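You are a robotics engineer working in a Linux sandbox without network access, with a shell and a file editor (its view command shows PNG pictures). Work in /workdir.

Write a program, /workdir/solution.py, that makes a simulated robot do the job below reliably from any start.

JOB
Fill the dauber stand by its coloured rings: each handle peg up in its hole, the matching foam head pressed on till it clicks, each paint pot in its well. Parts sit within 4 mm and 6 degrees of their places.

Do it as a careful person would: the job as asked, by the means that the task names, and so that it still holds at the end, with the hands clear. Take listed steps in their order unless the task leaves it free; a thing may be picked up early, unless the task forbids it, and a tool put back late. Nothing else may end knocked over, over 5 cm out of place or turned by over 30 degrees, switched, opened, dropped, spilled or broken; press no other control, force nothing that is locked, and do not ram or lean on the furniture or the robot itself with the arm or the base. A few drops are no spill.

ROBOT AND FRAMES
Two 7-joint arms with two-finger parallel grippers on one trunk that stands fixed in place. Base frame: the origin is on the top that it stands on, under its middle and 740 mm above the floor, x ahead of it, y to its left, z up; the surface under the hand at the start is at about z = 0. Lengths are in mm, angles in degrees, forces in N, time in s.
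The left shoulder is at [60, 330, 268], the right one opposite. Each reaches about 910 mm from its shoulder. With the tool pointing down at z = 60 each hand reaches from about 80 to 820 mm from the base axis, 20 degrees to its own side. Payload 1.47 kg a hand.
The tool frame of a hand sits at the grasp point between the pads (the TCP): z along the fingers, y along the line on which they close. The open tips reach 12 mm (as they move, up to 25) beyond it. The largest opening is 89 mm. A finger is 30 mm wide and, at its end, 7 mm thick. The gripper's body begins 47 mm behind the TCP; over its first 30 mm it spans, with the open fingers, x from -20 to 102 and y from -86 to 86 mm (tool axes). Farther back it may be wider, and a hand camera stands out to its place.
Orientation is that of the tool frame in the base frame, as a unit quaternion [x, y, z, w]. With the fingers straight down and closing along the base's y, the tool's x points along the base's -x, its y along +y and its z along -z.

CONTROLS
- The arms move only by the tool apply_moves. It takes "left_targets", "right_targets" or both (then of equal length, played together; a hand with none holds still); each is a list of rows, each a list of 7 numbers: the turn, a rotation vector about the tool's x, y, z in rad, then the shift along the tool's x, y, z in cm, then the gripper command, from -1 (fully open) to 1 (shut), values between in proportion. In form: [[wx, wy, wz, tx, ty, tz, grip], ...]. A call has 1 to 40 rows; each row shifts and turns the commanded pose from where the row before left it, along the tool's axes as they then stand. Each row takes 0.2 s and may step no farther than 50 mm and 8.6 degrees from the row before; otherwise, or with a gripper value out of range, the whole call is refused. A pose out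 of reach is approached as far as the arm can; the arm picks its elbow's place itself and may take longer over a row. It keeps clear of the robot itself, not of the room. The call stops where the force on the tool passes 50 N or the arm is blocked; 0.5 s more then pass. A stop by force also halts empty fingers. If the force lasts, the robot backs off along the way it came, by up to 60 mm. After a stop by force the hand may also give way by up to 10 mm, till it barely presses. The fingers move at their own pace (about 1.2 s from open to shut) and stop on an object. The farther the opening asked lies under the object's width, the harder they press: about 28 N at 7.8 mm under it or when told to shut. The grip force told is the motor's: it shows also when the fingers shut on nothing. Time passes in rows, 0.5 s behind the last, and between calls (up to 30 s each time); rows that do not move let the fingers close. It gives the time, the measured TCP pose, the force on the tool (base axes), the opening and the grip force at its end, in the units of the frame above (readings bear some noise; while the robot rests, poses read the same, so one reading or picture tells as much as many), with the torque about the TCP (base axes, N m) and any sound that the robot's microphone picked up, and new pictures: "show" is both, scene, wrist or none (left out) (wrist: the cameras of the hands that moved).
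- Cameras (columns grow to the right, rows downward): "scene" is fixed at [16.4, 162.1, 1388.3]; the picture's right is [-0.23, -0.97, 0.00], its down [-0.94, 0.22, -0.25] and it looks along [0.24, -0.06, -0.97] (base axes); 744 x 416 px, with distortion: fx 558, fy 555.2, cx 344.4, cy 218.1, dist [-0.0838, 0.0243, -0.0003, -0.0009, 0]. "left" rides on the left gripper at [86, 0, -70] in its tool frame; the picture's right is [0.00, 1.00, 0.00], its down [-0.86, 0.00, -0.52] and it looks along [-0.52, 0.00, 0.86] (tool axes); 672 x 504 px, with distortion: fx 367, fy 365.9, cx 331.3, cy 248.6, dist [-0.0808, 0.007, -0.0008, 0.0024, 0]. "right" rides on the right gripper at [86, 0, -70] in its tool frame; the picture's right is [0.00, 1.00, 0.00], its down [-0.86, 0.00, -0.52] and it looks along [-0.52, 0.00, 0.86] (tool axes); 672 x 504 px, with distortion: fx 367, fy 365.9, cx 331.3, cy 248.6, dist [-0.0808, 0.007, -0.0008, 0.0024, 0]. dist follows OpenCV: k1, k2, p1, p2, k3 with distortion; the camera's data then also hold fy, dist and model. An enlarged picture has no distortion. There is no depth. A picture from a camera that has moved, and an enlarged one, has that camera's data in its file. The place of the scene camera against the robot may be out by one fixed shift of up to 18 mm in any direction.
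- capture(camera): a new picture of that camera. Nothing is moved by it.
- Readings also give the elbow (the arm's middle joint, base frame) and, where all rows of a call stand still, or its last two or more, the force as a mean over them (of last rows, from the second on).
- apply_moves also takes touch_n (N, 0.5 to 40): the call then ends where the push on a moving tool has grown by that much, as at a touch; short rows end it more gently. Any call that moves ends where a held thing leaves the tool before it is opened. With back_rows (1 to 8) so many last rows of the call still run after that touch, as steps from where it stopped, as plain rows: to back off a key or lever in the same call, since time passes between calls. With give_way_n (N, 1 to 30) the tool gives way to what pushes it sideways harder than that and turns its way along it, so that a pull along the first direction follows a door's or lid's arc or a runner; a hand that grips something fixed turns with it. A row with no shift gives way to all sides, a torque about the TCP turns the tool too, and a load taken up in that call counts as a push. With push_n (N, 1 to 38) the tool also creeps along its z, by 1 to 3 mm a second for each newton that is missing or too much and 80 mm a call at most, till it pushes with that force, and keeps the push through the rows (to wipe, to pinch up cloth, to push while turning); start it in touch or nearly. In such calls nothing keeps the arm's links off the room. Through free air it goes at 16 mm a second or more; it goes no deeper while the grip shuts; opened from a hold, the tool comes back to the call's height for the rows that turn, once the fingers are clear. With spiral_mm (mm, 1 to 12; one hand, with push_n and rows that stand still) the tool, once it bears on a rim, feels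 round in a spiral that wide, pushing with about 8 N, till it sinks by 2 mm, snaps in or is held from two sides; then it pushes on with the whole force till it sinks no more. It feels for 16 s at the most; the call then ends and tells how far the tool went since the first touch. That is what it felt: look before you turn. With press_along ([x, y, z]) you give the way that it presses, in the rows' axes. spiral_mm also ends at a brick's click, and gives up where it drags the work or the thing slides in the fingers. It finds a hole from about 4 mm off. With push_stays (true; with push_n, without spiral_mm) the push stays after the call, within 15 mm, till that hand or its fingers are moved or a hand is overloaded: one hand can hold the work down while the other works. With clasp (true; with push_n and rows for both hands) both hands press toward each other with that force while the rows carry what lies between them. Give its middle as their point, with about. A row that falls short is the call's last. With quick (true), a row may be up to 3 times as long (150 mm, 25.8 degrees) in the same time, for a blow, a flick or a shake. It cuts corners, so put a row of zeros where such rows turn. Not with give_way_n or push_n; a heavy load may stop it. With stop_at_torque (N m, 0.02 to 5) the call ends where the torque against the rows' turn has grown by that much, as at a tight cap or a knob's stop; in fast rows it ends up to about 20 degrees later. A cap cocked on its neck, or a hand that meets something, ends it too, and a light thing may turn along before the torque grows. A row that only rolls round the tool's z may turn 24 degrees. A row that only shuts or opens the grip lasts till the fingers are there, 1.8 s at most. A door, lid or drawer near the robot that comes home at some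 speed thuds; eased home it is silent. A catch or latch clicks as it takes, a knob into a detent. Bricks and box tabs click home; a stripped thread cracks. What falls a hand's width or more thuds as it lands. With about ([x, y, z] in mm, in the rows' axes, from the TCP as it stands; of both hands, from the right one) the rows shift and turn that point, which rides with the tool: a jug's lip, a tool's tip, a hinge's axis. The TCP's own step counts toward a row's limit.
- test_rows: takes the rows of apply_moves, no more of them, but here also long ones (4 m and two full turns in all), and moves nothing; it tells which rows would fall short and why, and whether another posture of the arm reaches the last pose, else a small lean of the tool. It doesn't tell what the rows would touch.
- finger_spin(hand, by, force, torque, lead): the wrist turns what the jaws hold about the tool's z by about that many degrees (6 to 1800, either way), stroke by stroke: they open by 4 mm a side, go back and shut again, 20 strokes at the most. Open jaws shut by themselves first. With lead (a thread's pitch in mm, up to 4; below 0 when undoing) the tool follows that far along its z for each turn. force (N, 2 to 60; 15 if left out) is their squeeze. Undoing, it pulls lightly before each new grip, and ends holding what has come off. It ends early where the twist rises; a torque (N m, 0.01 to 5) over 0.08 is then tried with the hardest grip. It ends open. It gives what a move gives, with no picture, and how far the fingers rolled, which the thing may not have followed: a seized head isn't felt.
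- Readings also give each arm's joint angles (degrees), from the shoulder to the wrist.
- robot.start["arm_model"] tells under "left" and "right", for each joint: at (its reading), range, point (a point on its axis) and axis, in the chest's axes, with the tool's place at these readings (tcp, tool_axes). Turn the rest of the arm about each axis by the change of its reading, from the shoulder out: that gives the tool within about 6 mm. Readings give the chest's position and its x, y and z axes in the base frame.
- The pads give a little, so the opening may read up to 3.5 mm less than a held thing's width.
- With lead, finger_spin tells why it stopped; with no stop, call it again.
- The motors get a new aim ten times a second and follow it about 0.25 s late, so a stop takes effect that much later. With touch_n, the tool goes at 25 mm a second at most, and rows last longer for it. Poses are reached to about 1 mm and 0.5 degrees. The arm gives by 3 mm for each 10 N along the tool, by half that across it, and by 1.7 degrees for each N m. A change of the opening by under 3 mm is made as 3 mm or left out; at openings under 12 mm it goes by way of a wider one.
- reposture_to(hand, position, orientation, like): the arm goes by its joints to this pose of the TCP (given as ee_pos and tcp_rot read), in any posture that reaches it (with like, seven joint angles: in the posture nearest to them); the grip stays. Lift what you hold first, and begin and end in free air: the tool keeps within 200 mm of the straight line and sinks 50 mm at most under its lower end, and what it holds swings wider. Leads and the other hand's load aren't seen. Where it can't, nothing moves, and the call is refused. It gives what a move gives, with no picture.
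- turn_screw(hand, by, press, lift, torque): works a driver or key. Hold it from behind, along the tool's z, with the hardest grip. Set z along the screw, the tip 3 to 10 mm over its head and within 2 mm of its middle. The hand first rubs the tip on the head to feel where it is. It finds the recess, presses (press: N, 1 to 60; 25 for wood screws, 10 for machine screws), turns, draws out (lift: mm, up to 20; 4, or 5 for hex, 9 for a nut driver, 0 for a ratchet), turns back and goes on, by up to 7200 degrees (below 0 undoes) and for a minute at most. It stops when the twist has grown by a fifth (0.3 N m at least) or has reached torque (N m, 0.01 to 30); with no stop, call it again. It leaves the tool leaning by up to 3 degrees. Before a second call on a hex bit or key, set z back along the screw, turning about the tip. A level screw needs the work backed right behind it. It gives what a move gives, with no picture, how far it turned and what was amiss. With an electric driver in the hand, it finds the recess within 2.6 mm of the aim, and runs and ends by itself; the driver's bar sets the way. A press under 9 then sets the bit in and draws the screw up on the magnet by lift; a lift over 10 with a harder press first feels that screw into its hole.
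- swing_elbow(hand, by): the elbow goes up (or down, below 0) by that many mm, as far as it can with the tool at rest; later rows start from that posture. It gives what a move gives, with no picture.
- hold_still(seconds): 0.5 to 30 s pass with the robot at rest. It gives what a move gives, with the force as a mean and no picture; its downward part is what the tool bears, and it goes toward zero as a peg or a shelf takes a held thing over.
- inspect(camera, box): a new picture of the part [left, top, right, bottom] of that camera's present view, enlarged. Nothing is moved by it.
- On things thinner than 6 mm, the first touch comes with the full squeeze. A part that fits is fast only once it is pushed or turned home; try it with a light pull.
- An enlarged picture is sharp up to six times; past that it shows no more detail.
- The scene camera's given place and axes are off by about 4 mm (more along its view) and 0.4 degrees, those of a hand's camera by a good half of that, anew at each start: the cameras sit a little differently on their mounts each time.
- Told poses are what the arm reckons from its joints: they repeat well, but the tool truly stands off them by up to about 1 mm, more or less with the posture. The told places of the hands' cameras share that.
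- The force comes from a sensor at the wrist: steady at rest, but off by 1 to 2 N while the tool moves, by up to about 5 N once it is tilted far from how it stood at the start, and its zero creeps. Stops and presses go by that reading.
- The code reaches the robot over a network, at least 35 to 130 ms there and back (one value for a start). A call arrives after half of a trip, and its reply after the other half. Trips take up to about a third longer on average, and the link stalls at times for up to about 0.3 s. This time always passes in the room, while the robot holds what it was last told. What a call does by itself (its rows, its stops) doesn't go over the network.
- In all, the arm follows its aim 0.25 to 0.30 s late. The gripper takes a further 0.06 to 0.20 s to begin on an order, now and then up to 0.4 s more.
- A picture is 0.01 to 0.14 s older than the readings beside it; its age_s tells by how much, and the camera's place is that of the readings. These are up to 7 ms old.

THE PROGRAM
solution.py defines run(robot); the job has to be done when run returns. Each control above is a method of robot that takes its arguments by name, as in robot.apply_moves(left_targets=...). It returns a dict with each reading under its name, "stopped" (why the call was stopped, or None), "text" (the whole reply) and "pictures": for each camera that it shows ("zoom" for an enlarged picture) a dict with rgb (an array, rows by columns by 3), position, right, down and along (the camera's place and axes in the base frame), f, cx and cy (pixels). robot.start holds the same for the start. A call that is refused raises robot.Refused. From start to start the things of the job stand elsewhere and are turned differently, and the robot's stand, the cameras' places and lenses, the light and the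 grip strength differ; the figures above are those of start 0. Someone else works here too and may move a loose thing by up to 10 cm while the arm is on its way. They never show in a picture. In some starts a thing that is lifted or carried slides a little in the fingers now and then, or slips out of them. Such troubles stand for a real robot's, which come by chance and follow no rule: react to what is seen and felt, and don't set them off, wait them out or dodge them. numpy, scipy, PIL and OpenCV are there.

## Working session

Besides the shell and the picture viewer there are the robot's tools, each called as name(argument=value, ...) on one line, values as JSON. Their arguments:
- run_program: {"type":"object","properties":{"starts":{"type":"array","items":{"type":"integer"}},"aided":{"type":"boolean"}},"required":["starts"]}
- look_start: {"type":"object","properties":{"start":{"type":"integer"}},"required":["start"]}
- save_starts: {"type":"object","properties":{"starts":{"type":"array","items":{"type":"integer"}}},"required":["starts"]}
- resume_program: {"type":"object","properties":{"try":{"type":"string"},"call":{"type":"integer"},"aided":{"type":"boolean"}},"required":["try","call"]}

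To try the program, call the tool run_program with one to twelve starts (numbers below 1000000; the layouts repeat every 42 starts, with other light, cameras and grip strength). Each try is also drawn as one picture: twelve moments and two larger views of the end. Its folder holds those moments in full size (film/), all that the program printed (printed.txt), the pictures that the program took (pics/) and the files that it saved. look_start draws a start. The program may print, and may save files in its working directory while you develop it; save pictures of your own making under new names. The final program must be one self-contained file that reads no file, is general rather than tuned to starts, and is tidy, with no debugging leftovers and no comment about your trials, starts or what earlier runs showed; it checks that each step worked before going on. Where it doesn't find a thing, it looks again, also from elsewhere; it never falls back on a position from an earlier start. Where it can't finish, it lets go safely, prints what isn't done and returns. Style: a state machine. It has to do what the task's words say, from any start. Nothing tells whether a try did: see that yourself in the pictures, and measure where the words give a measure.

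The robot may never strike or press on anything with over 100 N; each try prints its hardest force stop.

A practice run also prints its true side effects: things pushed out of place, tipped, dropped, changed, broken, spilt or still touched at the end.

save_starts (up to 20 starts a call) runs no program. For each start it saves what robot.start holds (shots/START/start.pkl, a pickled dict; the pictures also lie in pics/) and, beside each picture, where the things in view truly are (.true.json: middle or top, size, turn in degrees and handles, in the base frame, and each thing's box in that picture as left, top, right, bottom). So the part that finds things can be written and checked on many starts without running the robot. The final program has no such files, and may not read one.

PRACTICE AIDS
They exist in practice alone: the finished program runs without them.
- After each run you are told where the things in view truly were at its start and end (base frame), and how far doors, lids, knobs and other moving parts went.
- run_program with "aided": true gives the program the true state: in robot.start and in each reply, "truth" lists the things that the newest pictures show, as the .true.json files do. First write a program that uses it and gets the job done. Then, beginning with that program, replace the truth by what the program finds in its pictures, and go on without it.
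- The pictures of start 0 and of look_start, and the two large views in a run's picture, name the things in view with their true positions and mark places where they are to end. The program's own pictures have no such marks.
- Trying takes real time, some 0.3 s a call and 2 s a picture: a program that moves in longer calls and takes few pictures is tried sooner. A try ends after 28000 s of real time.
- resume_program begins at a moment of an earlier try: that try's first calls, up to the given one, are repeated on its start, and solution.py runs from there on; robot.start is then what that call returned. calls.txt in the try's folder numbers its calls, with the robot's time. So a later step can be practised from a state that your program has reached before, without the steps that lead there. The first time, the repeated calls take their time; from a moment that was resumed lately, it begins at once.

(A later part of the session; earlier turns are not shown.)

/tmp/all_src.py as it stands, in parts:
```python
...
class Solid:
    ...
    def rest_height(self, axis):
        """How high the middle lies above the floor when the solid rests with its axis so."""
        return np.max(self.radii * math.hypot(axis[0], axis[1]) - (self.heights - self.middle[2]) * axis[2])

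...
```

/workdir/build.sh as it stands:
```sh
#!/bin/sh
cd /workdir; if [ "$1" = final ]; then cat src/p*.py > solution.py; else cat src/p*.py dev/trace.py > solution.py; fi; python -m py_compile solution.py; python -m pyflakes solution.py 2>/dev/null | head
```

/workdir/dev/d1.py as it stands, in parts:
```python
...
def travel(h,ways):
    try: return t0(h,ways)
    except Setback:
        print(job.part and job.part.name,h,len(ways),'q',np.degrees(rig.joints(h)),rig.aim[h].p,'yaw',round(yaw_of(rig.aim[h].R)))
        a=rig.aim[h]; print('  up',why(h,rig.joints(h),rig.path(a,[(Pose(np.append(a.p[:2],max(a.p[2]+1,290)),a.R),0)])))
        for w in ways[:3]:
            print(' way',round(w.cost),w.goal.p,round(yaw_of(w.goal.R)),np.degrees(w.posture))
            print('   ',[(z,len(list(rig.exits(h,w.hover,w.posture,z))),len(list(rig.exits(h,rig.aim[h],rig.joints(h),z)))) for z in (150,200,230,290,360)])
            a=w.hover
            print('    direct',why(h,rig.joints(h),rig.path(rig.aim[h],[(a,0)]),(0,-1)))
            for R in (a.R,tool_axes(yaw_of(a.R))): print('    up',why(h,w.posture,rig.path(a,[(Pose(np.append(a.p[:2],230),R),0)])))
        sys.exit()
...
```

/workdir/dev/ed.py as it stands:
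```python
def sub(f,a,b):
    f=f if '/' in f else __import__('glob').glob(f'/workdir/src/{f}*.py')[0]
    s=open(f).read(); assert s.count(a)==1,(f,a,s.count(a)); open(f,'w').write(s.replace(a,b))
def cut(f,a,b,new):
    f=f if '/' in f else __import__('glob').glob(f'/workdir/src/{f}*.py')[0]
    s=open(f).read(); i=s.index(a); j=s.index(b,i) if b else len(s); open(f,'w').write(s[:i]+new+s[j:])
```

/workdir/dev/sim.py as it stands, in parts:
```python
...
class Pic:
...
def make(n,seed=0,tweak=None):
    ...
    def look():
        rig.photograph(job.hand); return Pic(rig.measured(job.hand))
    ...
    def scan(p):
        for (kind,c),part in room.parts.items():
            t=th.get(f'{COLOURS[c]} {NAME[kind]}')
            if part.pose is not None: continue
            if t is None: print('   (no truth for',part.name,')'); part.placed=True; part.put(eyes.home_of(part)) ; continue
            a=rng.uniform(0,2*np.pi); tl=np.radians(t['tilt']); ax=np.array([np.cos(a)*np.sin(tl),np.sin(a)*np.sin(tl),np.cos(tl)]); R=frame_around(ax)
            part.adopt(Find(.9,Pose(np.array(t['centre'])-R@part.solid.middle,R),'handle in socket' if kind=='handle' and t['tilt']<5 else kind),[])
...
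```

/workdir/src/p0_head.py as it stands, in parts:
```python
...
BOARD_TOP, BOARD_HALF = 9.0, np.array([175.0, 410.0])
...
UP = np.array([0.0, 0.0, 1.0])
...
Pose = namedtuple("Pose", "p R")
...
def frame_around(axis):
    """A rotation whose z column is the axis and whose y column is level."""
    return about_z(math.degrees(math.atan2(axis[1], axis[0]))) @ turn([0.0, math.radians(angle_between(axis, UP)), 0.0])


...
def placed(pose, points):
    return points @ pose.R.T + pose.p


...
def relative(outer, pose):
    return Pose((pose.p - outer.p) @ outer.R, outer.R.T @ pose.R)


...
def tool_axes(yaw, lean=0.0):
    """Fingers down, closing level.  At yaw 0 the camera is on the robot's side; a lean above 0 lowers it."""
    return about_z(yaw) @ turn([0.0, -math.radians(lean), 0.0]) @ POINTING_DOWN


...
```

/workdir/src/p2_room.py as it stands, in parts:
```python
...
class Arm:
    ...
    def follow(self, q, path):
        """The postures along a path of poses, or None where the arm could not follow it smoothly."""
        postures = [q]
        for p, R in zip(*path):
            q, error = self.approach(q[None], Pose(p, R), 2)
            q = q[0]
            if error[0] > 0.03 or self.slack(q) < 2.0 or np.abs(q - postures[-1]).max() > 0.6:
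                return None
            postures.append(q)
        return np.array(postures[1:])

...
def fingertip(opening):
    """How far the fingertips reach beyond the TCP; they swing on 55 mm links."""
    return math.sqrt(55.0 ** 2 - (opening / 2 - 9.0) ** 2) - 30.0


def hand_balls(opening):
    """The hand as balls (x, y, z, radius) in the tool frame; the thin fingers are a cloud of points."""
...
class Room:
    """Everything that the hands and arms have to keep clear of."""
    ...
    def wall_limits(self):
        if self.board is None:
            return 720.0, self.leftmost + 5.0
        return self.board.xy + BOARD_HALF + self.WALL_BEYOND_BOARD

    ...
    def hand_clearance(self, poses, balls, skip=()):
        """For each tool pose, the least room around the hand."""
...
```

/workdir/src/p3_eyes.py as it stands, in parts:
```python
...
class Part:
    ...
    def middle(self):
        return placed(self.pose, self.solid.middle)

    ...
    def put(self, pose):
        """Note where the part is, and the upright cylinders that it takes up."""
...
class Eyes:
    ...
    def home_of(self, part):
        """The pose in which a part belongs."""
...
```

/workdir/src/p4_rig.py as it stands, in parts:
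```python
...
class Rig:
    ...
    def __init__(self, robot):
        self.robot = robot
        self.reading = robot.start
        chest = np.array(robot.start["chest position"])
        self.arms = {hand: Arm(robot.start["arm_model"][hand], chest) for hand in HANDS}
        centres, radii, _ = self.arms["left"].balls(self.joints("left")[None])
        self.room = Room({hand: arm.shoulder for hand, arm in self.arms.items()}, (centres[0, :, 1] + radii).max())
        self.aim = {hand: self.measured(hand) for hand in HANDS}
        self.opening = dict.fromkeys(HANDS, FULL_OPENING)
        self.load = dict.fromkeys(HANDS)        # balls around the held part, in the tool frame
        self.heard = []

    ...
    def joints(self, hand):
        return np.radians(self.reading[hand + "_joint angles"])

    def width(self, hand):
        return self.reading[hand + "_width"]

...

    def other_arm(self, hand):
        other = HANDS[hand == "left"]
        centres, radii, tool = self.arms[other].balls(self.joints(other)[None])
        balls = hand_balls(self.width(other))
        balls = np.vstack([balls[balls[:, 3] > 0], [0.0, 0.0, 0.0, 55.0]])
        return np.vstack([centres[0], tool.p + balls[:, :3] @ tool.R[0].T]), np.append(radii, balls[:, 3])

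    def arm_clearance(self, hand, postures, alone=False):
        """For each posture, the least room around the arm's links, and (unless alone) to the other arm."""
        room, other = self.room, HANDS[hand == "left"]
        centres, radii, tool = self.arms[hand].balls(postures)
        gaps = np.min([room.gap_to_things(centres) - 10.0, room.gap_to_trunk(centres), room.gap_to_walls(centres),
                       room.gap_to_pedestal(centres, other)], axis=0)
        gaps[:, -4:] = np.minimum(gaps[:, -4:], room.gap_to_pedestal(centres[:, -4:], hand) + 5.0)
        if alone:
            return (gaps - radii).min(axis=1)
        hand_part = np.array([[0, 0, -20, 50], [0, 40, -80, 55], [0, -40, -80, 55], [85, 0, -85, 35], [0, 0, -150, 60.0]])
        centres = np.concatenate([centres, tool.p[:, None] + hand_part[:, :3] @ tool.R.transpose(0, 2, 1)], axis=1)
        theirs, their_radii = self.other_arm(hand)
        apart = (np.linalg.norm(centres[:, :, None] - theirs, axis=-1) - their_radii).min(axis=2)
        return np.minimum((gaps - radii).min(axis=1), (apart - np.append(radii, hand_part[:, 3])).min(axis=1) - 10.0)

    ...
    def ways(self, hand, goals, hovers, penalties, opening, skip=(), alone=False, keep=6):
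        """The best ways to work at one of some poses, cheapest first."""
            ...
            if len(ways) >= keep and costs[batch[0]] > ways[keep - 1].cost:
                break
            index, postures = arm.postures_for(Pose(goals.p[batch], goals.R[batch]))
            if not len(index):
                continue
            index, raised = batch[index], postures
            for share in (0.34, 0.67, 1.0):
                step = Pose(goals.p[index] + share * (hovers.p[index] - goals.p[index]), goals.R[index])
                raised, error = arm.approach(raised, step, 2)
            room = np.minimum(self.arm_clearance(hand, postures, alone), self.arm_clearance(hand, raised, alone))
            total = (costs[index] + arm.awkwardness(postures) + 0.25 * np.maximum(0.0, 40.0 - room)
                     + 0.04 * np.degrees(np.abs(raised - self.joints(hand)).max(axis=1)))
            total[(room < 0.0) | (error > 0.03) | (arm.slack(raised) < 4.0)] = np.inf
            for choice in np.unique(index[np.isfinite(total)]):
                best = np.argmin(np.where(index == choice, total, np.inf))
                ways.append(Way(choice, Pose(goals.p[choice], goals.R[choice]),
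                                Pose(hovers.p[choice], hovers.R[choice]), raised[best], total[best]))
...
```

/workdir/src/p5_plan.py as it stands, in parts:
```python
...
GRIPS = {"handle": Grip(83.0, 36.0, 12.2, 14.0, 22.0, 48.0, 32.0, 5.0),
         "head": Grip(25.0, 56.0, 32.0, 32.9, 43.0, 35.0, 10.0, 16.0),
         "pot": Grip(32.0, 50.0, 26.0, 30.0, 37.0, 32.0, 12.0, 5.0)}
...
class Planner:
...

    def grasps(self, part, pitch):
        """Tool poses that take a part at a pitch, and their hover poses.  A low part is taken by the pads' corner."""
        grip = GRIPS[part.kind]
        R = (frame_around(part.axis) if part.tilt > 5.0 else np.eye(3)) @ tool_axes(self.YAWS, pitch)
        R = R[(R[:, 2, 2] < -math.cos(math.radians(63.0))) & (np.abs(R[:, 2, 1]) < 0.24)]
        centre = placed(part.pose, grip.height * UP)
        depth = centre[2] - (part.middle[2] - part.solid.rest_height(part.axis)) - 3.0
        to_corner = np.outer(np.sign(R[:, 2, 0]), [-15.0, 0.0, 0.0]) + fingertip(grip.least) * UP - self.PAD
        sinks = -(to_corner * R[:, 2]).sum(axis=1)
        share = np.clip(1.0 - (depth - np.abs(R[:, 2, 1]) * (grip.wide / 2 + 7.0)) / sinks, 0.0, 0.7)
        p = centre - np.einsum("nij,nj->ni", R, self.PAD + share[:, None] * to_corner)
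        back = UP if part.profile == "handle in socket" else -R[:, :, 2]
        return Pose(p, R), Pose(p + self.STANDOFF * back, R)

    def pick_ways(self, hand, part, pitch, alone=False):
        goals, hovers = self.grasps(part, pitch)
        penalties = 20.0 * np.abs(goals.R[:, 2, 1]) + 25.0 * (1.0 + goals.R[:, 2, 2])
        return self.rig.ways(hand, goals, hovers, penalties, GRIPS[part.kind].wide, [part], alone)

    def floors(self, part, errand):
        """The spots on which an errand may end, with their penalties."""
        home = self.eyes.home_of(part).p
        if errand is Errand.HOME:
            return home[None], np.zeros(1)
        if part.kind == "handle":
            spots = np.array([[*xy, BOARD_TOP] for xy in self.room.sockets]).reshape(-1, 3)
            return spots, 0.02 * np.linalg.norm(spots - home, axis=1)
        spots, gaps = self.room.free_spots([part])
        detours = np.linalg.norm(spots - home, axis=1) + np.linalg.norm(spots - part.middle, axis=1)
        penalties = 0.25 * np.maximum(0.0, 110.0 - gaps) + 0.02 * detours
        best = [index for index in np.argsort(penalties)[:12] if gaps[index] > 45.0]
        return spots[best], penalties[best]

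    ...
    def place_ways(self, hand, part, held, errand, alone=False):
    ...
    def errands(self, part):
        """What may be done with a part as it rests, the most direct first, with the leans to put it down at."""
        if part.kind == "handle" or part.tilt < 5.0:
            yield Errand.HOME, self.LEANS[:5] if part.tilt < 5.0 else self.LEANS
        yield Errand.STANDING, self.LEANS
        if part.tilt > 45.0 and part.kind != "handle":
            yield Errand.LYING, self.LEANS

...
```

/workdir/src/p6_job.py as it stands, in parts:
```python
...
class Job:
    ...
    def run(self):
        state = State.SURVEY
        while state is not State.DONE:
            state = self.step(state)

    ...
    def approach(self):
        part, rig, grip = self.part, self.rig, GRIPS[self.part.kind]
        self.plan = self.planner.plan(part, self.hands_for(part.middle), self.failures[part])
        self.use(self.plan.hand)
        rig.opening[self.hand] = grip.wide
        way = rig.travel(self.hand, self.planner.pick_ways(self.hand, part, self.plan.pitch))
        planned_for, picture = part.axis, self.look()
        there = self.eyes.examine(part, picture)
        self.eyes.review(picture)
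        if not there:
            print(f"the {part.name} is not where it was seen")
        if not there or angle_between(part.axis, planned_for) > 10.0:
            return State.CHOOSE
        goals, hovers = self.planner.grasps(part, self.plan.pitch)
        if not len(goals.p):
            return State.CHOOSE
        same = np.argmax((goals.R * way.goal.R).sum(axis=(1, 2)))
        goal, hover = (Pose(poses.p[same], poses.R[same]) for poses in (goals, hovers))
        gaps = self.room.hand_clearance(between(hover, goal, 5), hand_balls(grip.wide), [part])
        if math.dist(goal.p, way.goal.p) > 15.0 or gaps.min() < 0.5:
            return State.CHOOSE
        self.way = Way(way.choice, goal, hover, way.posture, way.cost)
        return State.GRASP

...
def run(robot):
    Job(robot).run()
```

```bash
cd /workdir && PYTHONPATH=dev python - <<'E'
from ed import *
sub('p2','q, error = self.approach(q[None], Pose(p, R), 2)','q, error = self.approach(q[None], Pose(p, R), 3)')
sub('p4','raised, error = arm.approach(raised, step, 2)','raised, error = arm.approach(raised, step, 3)')
sub('p4','''        centres, radii, _ = self.arms["left"].balls(self.joints("left")[None])
        self.room = Room({hand: arm.shoulder for hand, arm in self.arms.items()}, (centres[0, :, 1] + radii).max())
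''','''        centres, radii = self.body("left")
        self.room = Room({hand: arm.shoulder for hand, arm in self.arms.items()}, (centres[:, 1] + radii).max())
''')
cut('p4','    def other_arm','    def arm_clearance','''    def body(self, hand):
        """Balls that wrap an arm and its hand as they now stand: centres and radii."""
        arm = self.arms[hand]
        centres, radii, tool = arm.balls(self.joints(hand)[None])
        balls = hand_balls(self.width(hand))
        balls = np.vstack([balls[balls[:, 3] > 0], [0.0, 0.0, 0.0, 55.0]])
        return (np.vstack([arm.shoulder, centres[0], tool.p + balls[:, :3] @ tool.R[0].T]),
                np.concatenate([[90.0], radii, balls[:, 3]]))

''')
sub('p4','self.other_arm(hand)','self.body(other)')
E
cat > dev/d3.py <<'E'
from sim import *
np.set_printoptions(precision=0,suppress=True,linewidth=200)
f,job=make(int(sys.argv[1])); rig=job.rig; room=job.room; pl=job.planner; name=sys.argv[2]
p0=pl.plan
def plan(part,hands,fl):
    if part.name!=name: return p0(part,hands,fl)
    print(part.name,part.middle,part.axis*100,'home',job.eyes.home_of(part).p,'walls',room.wall_limits())
    for errand,leans in pl.errands(part):
      for h in hands:
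        s=''
        for lean in leans:
            pitch=lean+math.copysign(errand.tilt,lean); g,hv=pl.grasps(part,pitch)
            gap=room.hand_clearance(g,hand_balls(GRIPS[part.kind].wide),[part]).max() if len(g.p) else np.nan
            picks=pl.pick_ways(h,part,pitch,True); puts=len(g.p) and pl.place_ways(h,part,relative(Pose(g.p[0],g.R[0]),part.pose),errand,True)
            s+=f" {pitch:.0f}:g{gap:.0f}/{round(picks[0].cost) if picks else '-'}/{round(puts[0].cost) if puts else '-'}"
        print(errand.name,h,s)
    sys.exit()
pl.plan=plan; job.run()
E
export OMP_NUM_THREADS=1; cd dev; (python d3.py 25 "white handle"; python d3.py 7 "red head") > /tmp/a.out 2>&1 & (python d3.py 1 "red pot") >/tmp/b.out 2>&1; wait; cat /tmp/a.out /tmp/b.out
```

```text
   (no truth for white head )
white handle [287. 148.  57.] [  0.   0. 100.] home [297.  -6.  17.] walls [655. 490.]
HOME left  0:g52/3/- 12:g41/3/- -12:g51/3/- 24:g38/5/- -24:g40/4/-
HOME right  0:g52/3/- 12:g41/3/- -12:g51/3/- 24:g38/4/- -24:g40/4/-
STANDING left  0:g52/3/18 12:g41/3/7 -12:g51/3/7 24:g38/5/7 -24:g40/4/6 35:g37/7/7 -35:g37/6/5 45:g35/10/7 -45:g35/9/6 55:g31/14/8 -55:g36/12/6 62:g19/17/7 -62:g36/15/7
STANDING right  0:g52/3/6 12:g41/3/6 -12:g51/3/6 24:g38/4/6 -24:g40/4/6 35:g37/7/6 -35:g37/7/6 45:g35/10/6 -45:g35/10/7 55:g31/14/9 -55:g36/14/9 62:g19/17/12 -62:g36/17/13
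red head [ 176. -169.   20.] [ 29. -96.   3.] home [347. 108. 103.] walls [705. 540.]
STANDING right  0:gnan/-/- 12:gnan/-/- -12:gnan/-/- 24:gnan/-/- -24:gnan/-/- 35:g-5/-/16 -35:g-30/-/16 45:g-4/-/23 -45:g-7/-/22 55:g-4/-/- -55:g-4/-/24 62:g-4/-/- -62:g-4/-/25
STANDING left  0:gnan/-/- 12:gnan/-/- -12:gnan/-/- 24:gnan/-/- -24:gnan/-/- 35:g-5/-/16 -35:g-30/-/16 45:g-4/-/23 -45:g-7/-/19 55:g-4/-/- -55:g-4/-/21 62:g-4/-/- -62:g-4/-/24
LYING right  89:g-1/-/15 101:g-2/-/18 -101:g-2/-/18 113:g-3/-/19 -113:g-3/-/19 124:g-4/-/21 -124:g-4/-/20 134:g-5/-/25 -134:g-4/-/24 144:g-28/-/- -144:g-5/-/27 151:gnan/-/- -151:gnan/-/-
LYING left  89:g-1/-/13 101:g-2/-/17 -101:g-2/-/17 113:g-3/-/18 -113:g-3/-/18 124:g-4/-/20 -124:g-4/-/20 134:g-5/-/25 -134:g-4/-/21 144:g-28/-/- -144:g-5/-/23 151:gnan/-/- -151:gnan/-/-
red pot [360. 550.  32.] [  0.   0. 100.] home [292. 308.  15.] walls [705. 740.]
HOME left  0:g20/3/- 12:g17/2/- -12:g17/3/- 24:g15/4/- -24:g15/5/-
HOME right  0:g20/-/- 12:g17/-/- -12:g17/-/- 24:g15/-/30 -24:g15/-/-
STANDING left  0:g20/3/10 12:g17/2/10 -12:g17/3/11 24:g15/4/10 -24:g15/5/11 35:g14/6/10 -35:g14/8/11 45:g13/13/13 -45:g13/15/12 55:g-7/-/- -55:g13/20/13 62:g-22/-/- -62:g13/24/14
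STANDING right  0:g20/-/- 12:g17/-/- -12:g17/-/- 24:g15/-/26 -24:g15/-/22 35:g14/-/28 -35:g14/-/24 45:g13/-/30 -45:g13/-/22 55:g-7/-/- -55:g13/-/22 62:g-22/-/- -62:g13/-/23
```

```bash
cd /workdir && PYTHONPATH=dev python - <<'E'
from ed import *
sub('dev/sim.py',"""if t is None: print('   (no truth for',part.name,')'); part.placed=True; part.put(eyes.home_of(part)) ; continue""","""if t is None: t={'centre':[150,-130,21],'tilt':0}""")
cut('p5','    def grasps','    def floors','''    def grasps(self, part, pitch):
        """Tool poses that take a part at a pitch, their hover poses and their penalties.

        A low part is taken by the pads' corner, and higher still where a finger would meet the board.
        """
        grip, centre = GRIPS[part.kind], placed(part.pose, GRIPS[part.kind].height * UP)
        R = (frame_around(part.axis) if part.tilt > 5.0 else np.eye(3)) @ tool_axes(self.YAWS, pitch)
        R = R[(R[:, 2, 2] < -math.cos(math.radians(63.0))) & (np.abs(R[:, 2, 1]) < 0.24)]
        floor = part.middle[2] - part.solid.rest_height(part.axis)
        floors = [floor, BOARD_TOP] if floor < BOARD_TOP - 3.0 else [floor]
        R, floors = np.tile(R, (len(floors), 1, 1)), np.repeat(floors, len(R))
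        to_corner = np.outer(np.sign(R[:, 2, 0]), [-15.0, 0.0, 0.0]) + fingertip(grip.least) * UP - self.PAD
        depths = centre[2] - floors - 3.0 - np.abs(R[:, 2, 1]) * (grip.wide / 2 + 7.0)
        share = np.clip(1.0 + depths / (to_corner * R[:, 2]).sum(axis=1), 0.0, 0.7)
        p = centre - np.einsum("nij,nj->ni", R, self.PAD + share[:, None] * to_corner)
        back = UP if part.profile == "handle in socket" else -R[:, :, 2]
        penalties = 20.0 * np.abs(R[:, 2, 1]) + 25.0 * (1.0 + R[:, 2, 2]) + 30.0 * share ** 2
        return Pose(p, R), Pose(p + self.STANDOFF * back, R), penalties

    def pick_ways(self, hand, part, pitch, alone=False):
        return self.rig.ways(hand, *self.grasps(part, pitch), GRIPS[part.kind].wide, [part], alone)

''')
sub('p5','''        penalties = 0.25 * np.maximum(0.0, 110.0 - gaps) + 0.02 * detours
''','''        off_centre = np.maximum(0.0, np.abs(spots[:, 1]) - 150.0)      # the other hand may have to take over
        penalties = 0.25 * np.maximum(0.0, 110.0 - gaps) + 0.02 * detours + (0.03 if part.tilt > 5.0 else 0.2) * off_centre
''')
sub('p6','goals, hovers = self.planner.grasps(part, self.plan.pitch)','goals, hovers, _ = self.planner.grasps(part, self.plan.pitch)')
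sub('p6','''        same = np.argmax((goals.R * way.goal.R).sum(axis=(1, 2)))
''','''        raised = (goals.p - part.middle)[:, 2] - (way.goal.p - planned_at)[2]
        same = np.argmin(np.linalg.norm(goals.R - way.goal.R, axis=(1, 2)) + 0.01 * np.abs(raised))
''')
sub('p6','planned_for, picture = part.axis, self.look()','planned_at, planned_for, picture = part.middle, part.axis, self.look()')
sub('dev/d3.py','g,hv=pl','g,hv,_=pl')
E
./build.sh; export OMP_NUM_THREADS=1 OPENBLAS_NUM_THREADS=1; (python dev/sim.py 8 11 16 25 29 31 $(seq 0 7) 9 10 12 13 14 15 $(seq 17 24) 26 27 28 30 $(seq 32 41) > /tmp/sim.out 2>&1 &) ; sleep 300; cat /tmp/sim.out | cut -c1-200
```

```text
8 t 384 rep 0 cpu 21 l24 l0 l12 l24 l24 r0 r12 r24 r12 r24 r24 r24 r24 l24 l24
11 t 405 rep 2 cpu 64 l12 l0 l0 l24 l24 r0 r12 l12 r24 l-24 r0 r24 r12 r24 r12 r24 r24 r24 l24 l12 l12 l24
      3x [green handle] approach: no way for the left hand
      3x [red handle] approach: no way for the left hand
      1x [red handle] approach: no way for the right hand
16 t 409 rep 6 cpu 29 l12 l0 l0 l24 l24 r12 l24 r24 r12 r24 r24 r24 r24 l24 l24
25 t 393 rep 5 cpu 28 l12 l0 l0 l24 l24 r12 l12 r12 r12 r24 r24 r24 l24 l24 r24
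29 t 416 rep 1 cpu 34 l12 l0 l12 l24 l24 r12 r24 r12 r24 r24 r24 r24 r24 l24 l24 l24 l24
      9x [pink pot] carry: no way for the left hand
      1x [] Not done: pink pot
31 t 390 rep 0 cpu 31 l24 l12 l12 l24 l24 r0 r24 r12 r24 r24 r24 r24 r24 l24 l24
0 t 382 rep 3 cpu 19 l12 l0 l0 l12 l12 r0 r0 r0 r24 r24 r24 r24 r24 r24 l24
1 t 468 rep 3 cpu 43 l12 l0 l0 l0 l0 l12 l0 l24 r0 r24 r24 r24 r-62S r24 l24 l0S r24 r24 r24
      9x [red pot] carry: no way for the right hand
      1x [] Not done: red pot
2 t 382 rep 0 cpu 16 l12 l0 l0 l12 l12 r0 r24 r0 r24 r12 r24 r24 r24 l24 l24
3 t 403 rep 4 cpu 24 l12 l0 l0 l12 l12 r0 r0 r0 r24 l12 l24 l24 r24 r24 r24
4 t 379 rep 6 cpu 24 l12 l0 l0 l12 l12 r0 r12 r0 r24 r12 r24 r24 r24 l24 l24
5 t 438 rep 2 cpu 30 l12 l0 l0 l0 l0 l0 l12 r0 r0 l12 l24 r24 r24 r24 l24 l24 r24 r24
      9x [white pot] carry: no way for the right hand
      3x [red pot] carry: no way for the left hand
      1x [] Not done: white pot
6 t 445 rep 2 cpu 55 l12 l0 l0 l12 l12 r0 r12 r0 r24 r45S r24 r24 r24 r24 l24 l-55S l24 l24 l24
      9x [pink pot] carry: no way for the left hand
      1x [] Not done: pink pot
7 t 405 rep 2 cpu 36 l12 l0 l0 l12 l12 l-55S l0 r0 r0 r24 r24 r24 r24 r24 l24 l24
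9 t 405 rep 4 cpu 39 l12 l0 l0 l12 l12 l0 l24 r0 r0 l24 r24 r24 r24 r24 l24
10 t 422 rep 3 cpu 39 l12 l0 l0 l12 l12 r0 r12 r0 r124L r35S r0 r24 r24 r24 r24 l24 l24
12 t 386 rep 0 cpu 24 l12 l0 l0 l12 l12 r0 r24 r0 r24 r24 r24 r24 r24 l24 l24
```

```bash
cd /workdir; export OMP_NUM_THREADS=1; cd dev; sed -i 's/for w in ways\[:3\]/for w in ways[:2]/' d1.py; (python d1.py 29; python d1.py 1; python d1.py 5 ) > /tmp/a.out & (python d1.py 11; python d1.py 6) >/tmp/b.out; wait; cat /tmp/a.out /tmp/b.out; tail -n +20 /tmp/sim.out | cut -c1-200
```

```text
pink pot left 2 q [ 13.  10.  33. 127. -35.  57. -52.] [421.  80. 115.] yaw 60
  up OK hand [ 20.  41.  78. 106.  88.] arm [ 86. 109. 107. 106. 106.]
 way 18 [238. 107.  56.] 15 [ 92. -26. -30. 166. -54.  47. -59.]
    [(150, 0, 3), (200, 0, 3), (230, 0, 5), (290, 0, 5), (360, 0, 5)]
    direct blocked hand [ 20. -20. -12. -30. -22.  -8.   6.] arm [86. 81. 77. 73. 68. 45. 17.]
    up blocked hand [ 6. 10. 10. 17. 43.] arm [ 35.   3. -22. -38. -46.]
    up blocked hand [ 6. 11. 12. 24. 49.] arm [ 35.  -7. -35. -51. -58.]
 way 24 [238. 108.  56.] 0 [ 84. -30. -27. 171. -60.  40. -72.]
    [(150, 0, 3), (200, 0, 3), (230, 0, 5), (290, 0, 5), (360, 0, 5)]
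    direct blocked hand [ 20. -13. -20. -17. -27. -22. -20.  -8.   6.] arm [86. 82. 79. 76. 73. 66. 40. 16. -7.]
    up blocked hand [ 6. 10. 10. 17. 43.] arm [ 13. -24. -50. -65. -72.]
    up blocked hand [ 6. 11. 12. 24. 50.] arm [ 13. -25. -47. -55. -55.]
red pot right 0 q [45. 31. -5. 98. 35. 46. 92.] [493. 124. 114.] yaw 105
  up OK hand [ 53.  82.  89. 107.  88.] arm [ 85. 129. 131. 131. 131.]
white pot right 0 q [ 46. -21.   1. 160. -33.  47. -64.] [ 314. -167.  115.] yaw -45
  up OK hand [ 54.  82.  89. 107.  88.] arm [ 64.  81. 106. 122. 121.]
green handle left 6 q [-48. -13. 105. 124.  15.  54. 123.] [297. -70. 164.] yaw -105
  up follow@0/3 e0.03 [-37.  -5.  95. 120.   5.  60. 130.]
 way 7 [209. 225. 101.] -165 [-12. -45.  27. 158.  27.  88.  13.]
    [(150, 6, 6), (200, 6, 6), (230, 6, 0), (290, 6, 0), (360, 6, 0)]
    direct follow@0/11 e0.08 [-31.  21.  92. 132. -24.  48. 146.]
    up OK hand [41. 46. 46.] arm [63. 63. 63.]
    up OK hand [41. 46. 46. 44.] arm [63. 58. 53. 49.]
 way 7 [209. 224. 101.] 180 [  3. -38.  18. 157.  18.  84.  10.]
    [(150, 6, 6), (200, 6, 6), (230, 6, 0), (290, 6, 0), (360, 6, 0)]
    direct follow@0/12 e0.07 [-27.  18.  88. 131. -22.  49. 144.]
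    up OK hand [41. 60. 60.] arm [49. 48. 47.]
    up OK hand [41. 59. 48. 39.] arm [49. 41. 33. 26.]
pink pot left 3 q [-13.   8.  22. 127.  19.  61.  43.] [446. 203. 115.] yaw -135
  up OK hand [ 54.  82.  89. 107.  88.] arm [ 86. 106. 107. 108. 108.]
 way 17 [288. 108.  56.] 0 [ 83. -24. -36. 166. -65.  35. -77.]
    [(150, 0, 6), (200, 0, 6), (230, 0, 6), (290, 0, 6), (360, 0, 6)]
    direct follow@15/17 e0.02 [ -5. -44.  75. 168.  62.  24. 185.]
    up blocked hand [ 6. 10. 10. 17. 43.] arm [ 36.  -2. -31. -48. -58.]
    up blocked hand [ 6. 11. 12. 24. 50.] arm [ 36.  -2. -25. -34. -34.]
 way 17 [288. 107.  56.] 15 [ 92. -22. -39. 162. -59.  43. -64.]
    [(150, 0, 6), (200, 0, 6), (230, 0, 6), (290, 0, 6), (360, 0, 6)]
    direct follow@15/19 e0.02 [ -8. -41.  73. 168.  61.  22. 180.]
    up blocked hand [ 6. 10. 10. 17. 43.] arm [ 55.  18.  -9. -26. -36.]
    up blocked hand [ 6. 11. 12. 24. 49.] arm [ 55.  11. -17. -33. -39.]
      9x [white pot] carry: no way for the right hand
      3x [red pot] carry: no way for the left hand
      1x [] Not done: white pot
6 t 445 rep 2 cpu 55 l12 l0 l0 l12 l12 r0 r12 r0 r24 r45S r24 r24 r24 r24 l24 l-55S l24 l24 l24
      9x [pink pot] carry: no way for the left hand
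      1x [] Not done: pink pot
7 t 405 rep 2 cpu 36 l12 l0 l0 l12 l12 l-55S l0 r0 r0 r24 r24 r24 r24 r24 l24 l24
9 t 405 rep 4 cpu 39 l12 l0 l0 l12 l12 l0 l24 r0 r0 l24 r24 r24 r24 r24 l24
10 t 422 rep 3 cpu 39 l12 l0 l0 l12 l12 r0 r12 r0 r124L r35S r0 r24 r24 r24 r24 l24 l24
12 t 386 rep 0 cpu 24 l12 l0 l0 l12 l12 r0 r24 r0 r24 r24 r24 r24 r24 l24 l24
13 t 435 rep 3 cpu 52 l0 l0 l0 l12 l12 r0 r24 r24 r0 r12 r24 r24 r-55S l24 l24 l24 l24 l24
      9x [white pot] carry: no way for the left hand
      1x [] Not done: white pot
14 t 435 rep 3 cpu 30 l12 l0 l0 l0 l0 l0 l0 l12 r0 r24 r24 r24 r24 r24 l24 r24 r24
      9x [purple pot] carry: no way for the right hand
      1x [] Not done: purple pot
```

```bash
cd /workdir; pkill -f sim.py; ls; wc -l src/*; cat build.sh; cat /tmp/sim.out | tail -50
```

```text
__pycache__
build.sh
dev
pics
runs
shots
solution.py
src
src_old1
src_old2
start0
survey.py
   138 src/p0_head.py
   357 src/p1_sight.py
   247 src/p2_room.py
   433 src/p3_eyes.py
   284 src/p4_rig.py
   118 src/p5_plan.py
   417 src/p6_job.py
  1994 total
#!/bin/sh
cd /workdir; if [ "$1" = final ]; then cat src/p*.py > solution.py; else cat src/p*.py dev/trace.py > solution.py; fi; python -m py_compile solution.py; python -m pyflakes solution.py 2>/dev/null | head
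8 t 384 rep 0 cpu 21 l24 l0 l12 l24 l24 r0 r12 r24 r12 r24 r24 r24 r24 l24 l24
11 t 405 rep 2 cpu 64 l12 l0 l0 l24 l24 r0 r12 l12 r24 l-24 r0 r24 r12 r24 r12 r24 r24 r24 l24 l12 l12 l24
      3x [green handle] approach: no way for the left hand
      3x [red handle] approach: no way for the left hand
      1x [red handle] approach: no way for the right hand
16 t 409 rep 6 cpu 29 l12 l0 l0 l24 l24 r12 l24 r24 r12 r24 r24 r24 r24 l24 l24
25 t 393 rep 5 cpu 28 l12 l0 l0 l24 l24 r12 l12 r12 r12 r24 r24 r24 l24 l24 r24
29 t 416 rep 1 cpu 34 l12 l0 l12 l24 l24 r12 r24 r12 r24 r24 r24 r24 r24 l24 l24 l24 l24
      9x [pink pot] carry: no way for the left hand
      1x [] Not done: pink pot
31 t 390 rep 0 cpu 31 l24 l12 l12 l24 l24 r0 r24 r12 r24 r24 r24 r24 r24 l24 l24
0 t 382 rep 3 cpu 19 l12 l0 l0 l12 l12 r0 r0 r0 r24 r24 r24 r24 r24 r24 l24
1 t 468 rep 3 cpu 43 l12 l0 l0 l0 l0 l12 l0 l24 r0 r24 r24 r24 r-62S r24 l24 l0S r24 r24 r24
      9x [red pot] carry: no way for the right hand
      1x [] Not done: red pot
2 t 382 rep 0 cpu 16 l12 l0 l0 l12 l12 r0 r24 r0 r24 r12 r24 r24 r24 l24 l24
3 t 403 rep 4 cpu 24 l12 l0 l0 l12 l12 r0 r0 r0 r24 l12 l24 l24 r24 r24 r24
4 t 379 rep 6 cpu 24 l12 l0 l0 l12 l12 r0 r12 r0 r24 r12 r24 r24 r24 l24 l24
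5 t 438 rep 2 cpu 30 l12 l0 l0 l0 l0 l0 l12 r0 r0 l12 l24 r24 r24 r24 l24 l24 r24 r24
      9x [white pot] carry: no way for the right hand
      3x [red pot] carry: no way for the left hand
      1x [] Not done: white pot
6 t 445 rep 2 cpu 55 l12 l0 l0 l12 l12 r0 r12 r0 r24 r45S r24 r24 r24 r24 l24 l-55S l24 l24 l24
      9x [pink pot] carry: no way for the left hand
      1x [] Not done: pink pot
7 t 405 rep 2 cpu 36 l12 l0 l0 l12 l12 l-55S l0 r0 r0 r24 r24 r24 r24 r24 l24 l24
9 t 405 rep 4 cpu 39 l12 l0 l0 l12 l12 l0 l24 r0 r0 l24 r24 r24 r24 r24 l24
10 t 422 rep 3 cpu 39 l12 l0 l0 l12 l12 r0 r12 r0 r124L r35S r0 r24 r24 r24 r24 l24 l24
12 t 386 rep 0 cpu 24 l12 l0 l0 l12 l12 r0 r24 r0 r24 r24 r24 r24 r24 l24 l24
13 t 435 rep 3 cpu 52 l0 l0 l0 l12 l12 r0 r24 r24 r0 r12 r24 r24 r-55S l24 l24 l24 l24 l24
      9x [white pot] carry: no way for the left hand
      1x [] Not done: white pot
14 t 435 rep 3 cpu 30 l12 l0 l0 l0 l0 l0 l0 l12 r0 r24 r24 r24 r24 r24 l24 r24 r24
      9x [purple pot] carry: no way for the right hand
      1x [] Not done: purple pot
15 t 564 rep 1 cpu 56 l12 l0 l0 l0 l0 l0 l12 r12 r12 r24 r24 r24 r24 l0S l0S l0S l0S l0S l0S l0S l0S l0S l0S l0S l0S l0S l0S l24 l24
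      9x [red pot] carry: no way for the left hand
      1x [] Not done: pink pot, red pot
17 t 449 rep 7 cpu 36 l0 l0 l0 l12 l24 r0 r24 r0 r12 r-55S r24 r24 r24 r0S l24 l24 r24 r24
      1x [] a view is left out: no way for the left hand
      3x [white pot] carry: no way for the right hand
18 t 403 rep 4 cpu 22 l12 l0 l0 l12 l12 r0 r12 r24 r0 l24 l24 r24 r24 r24 r24
```

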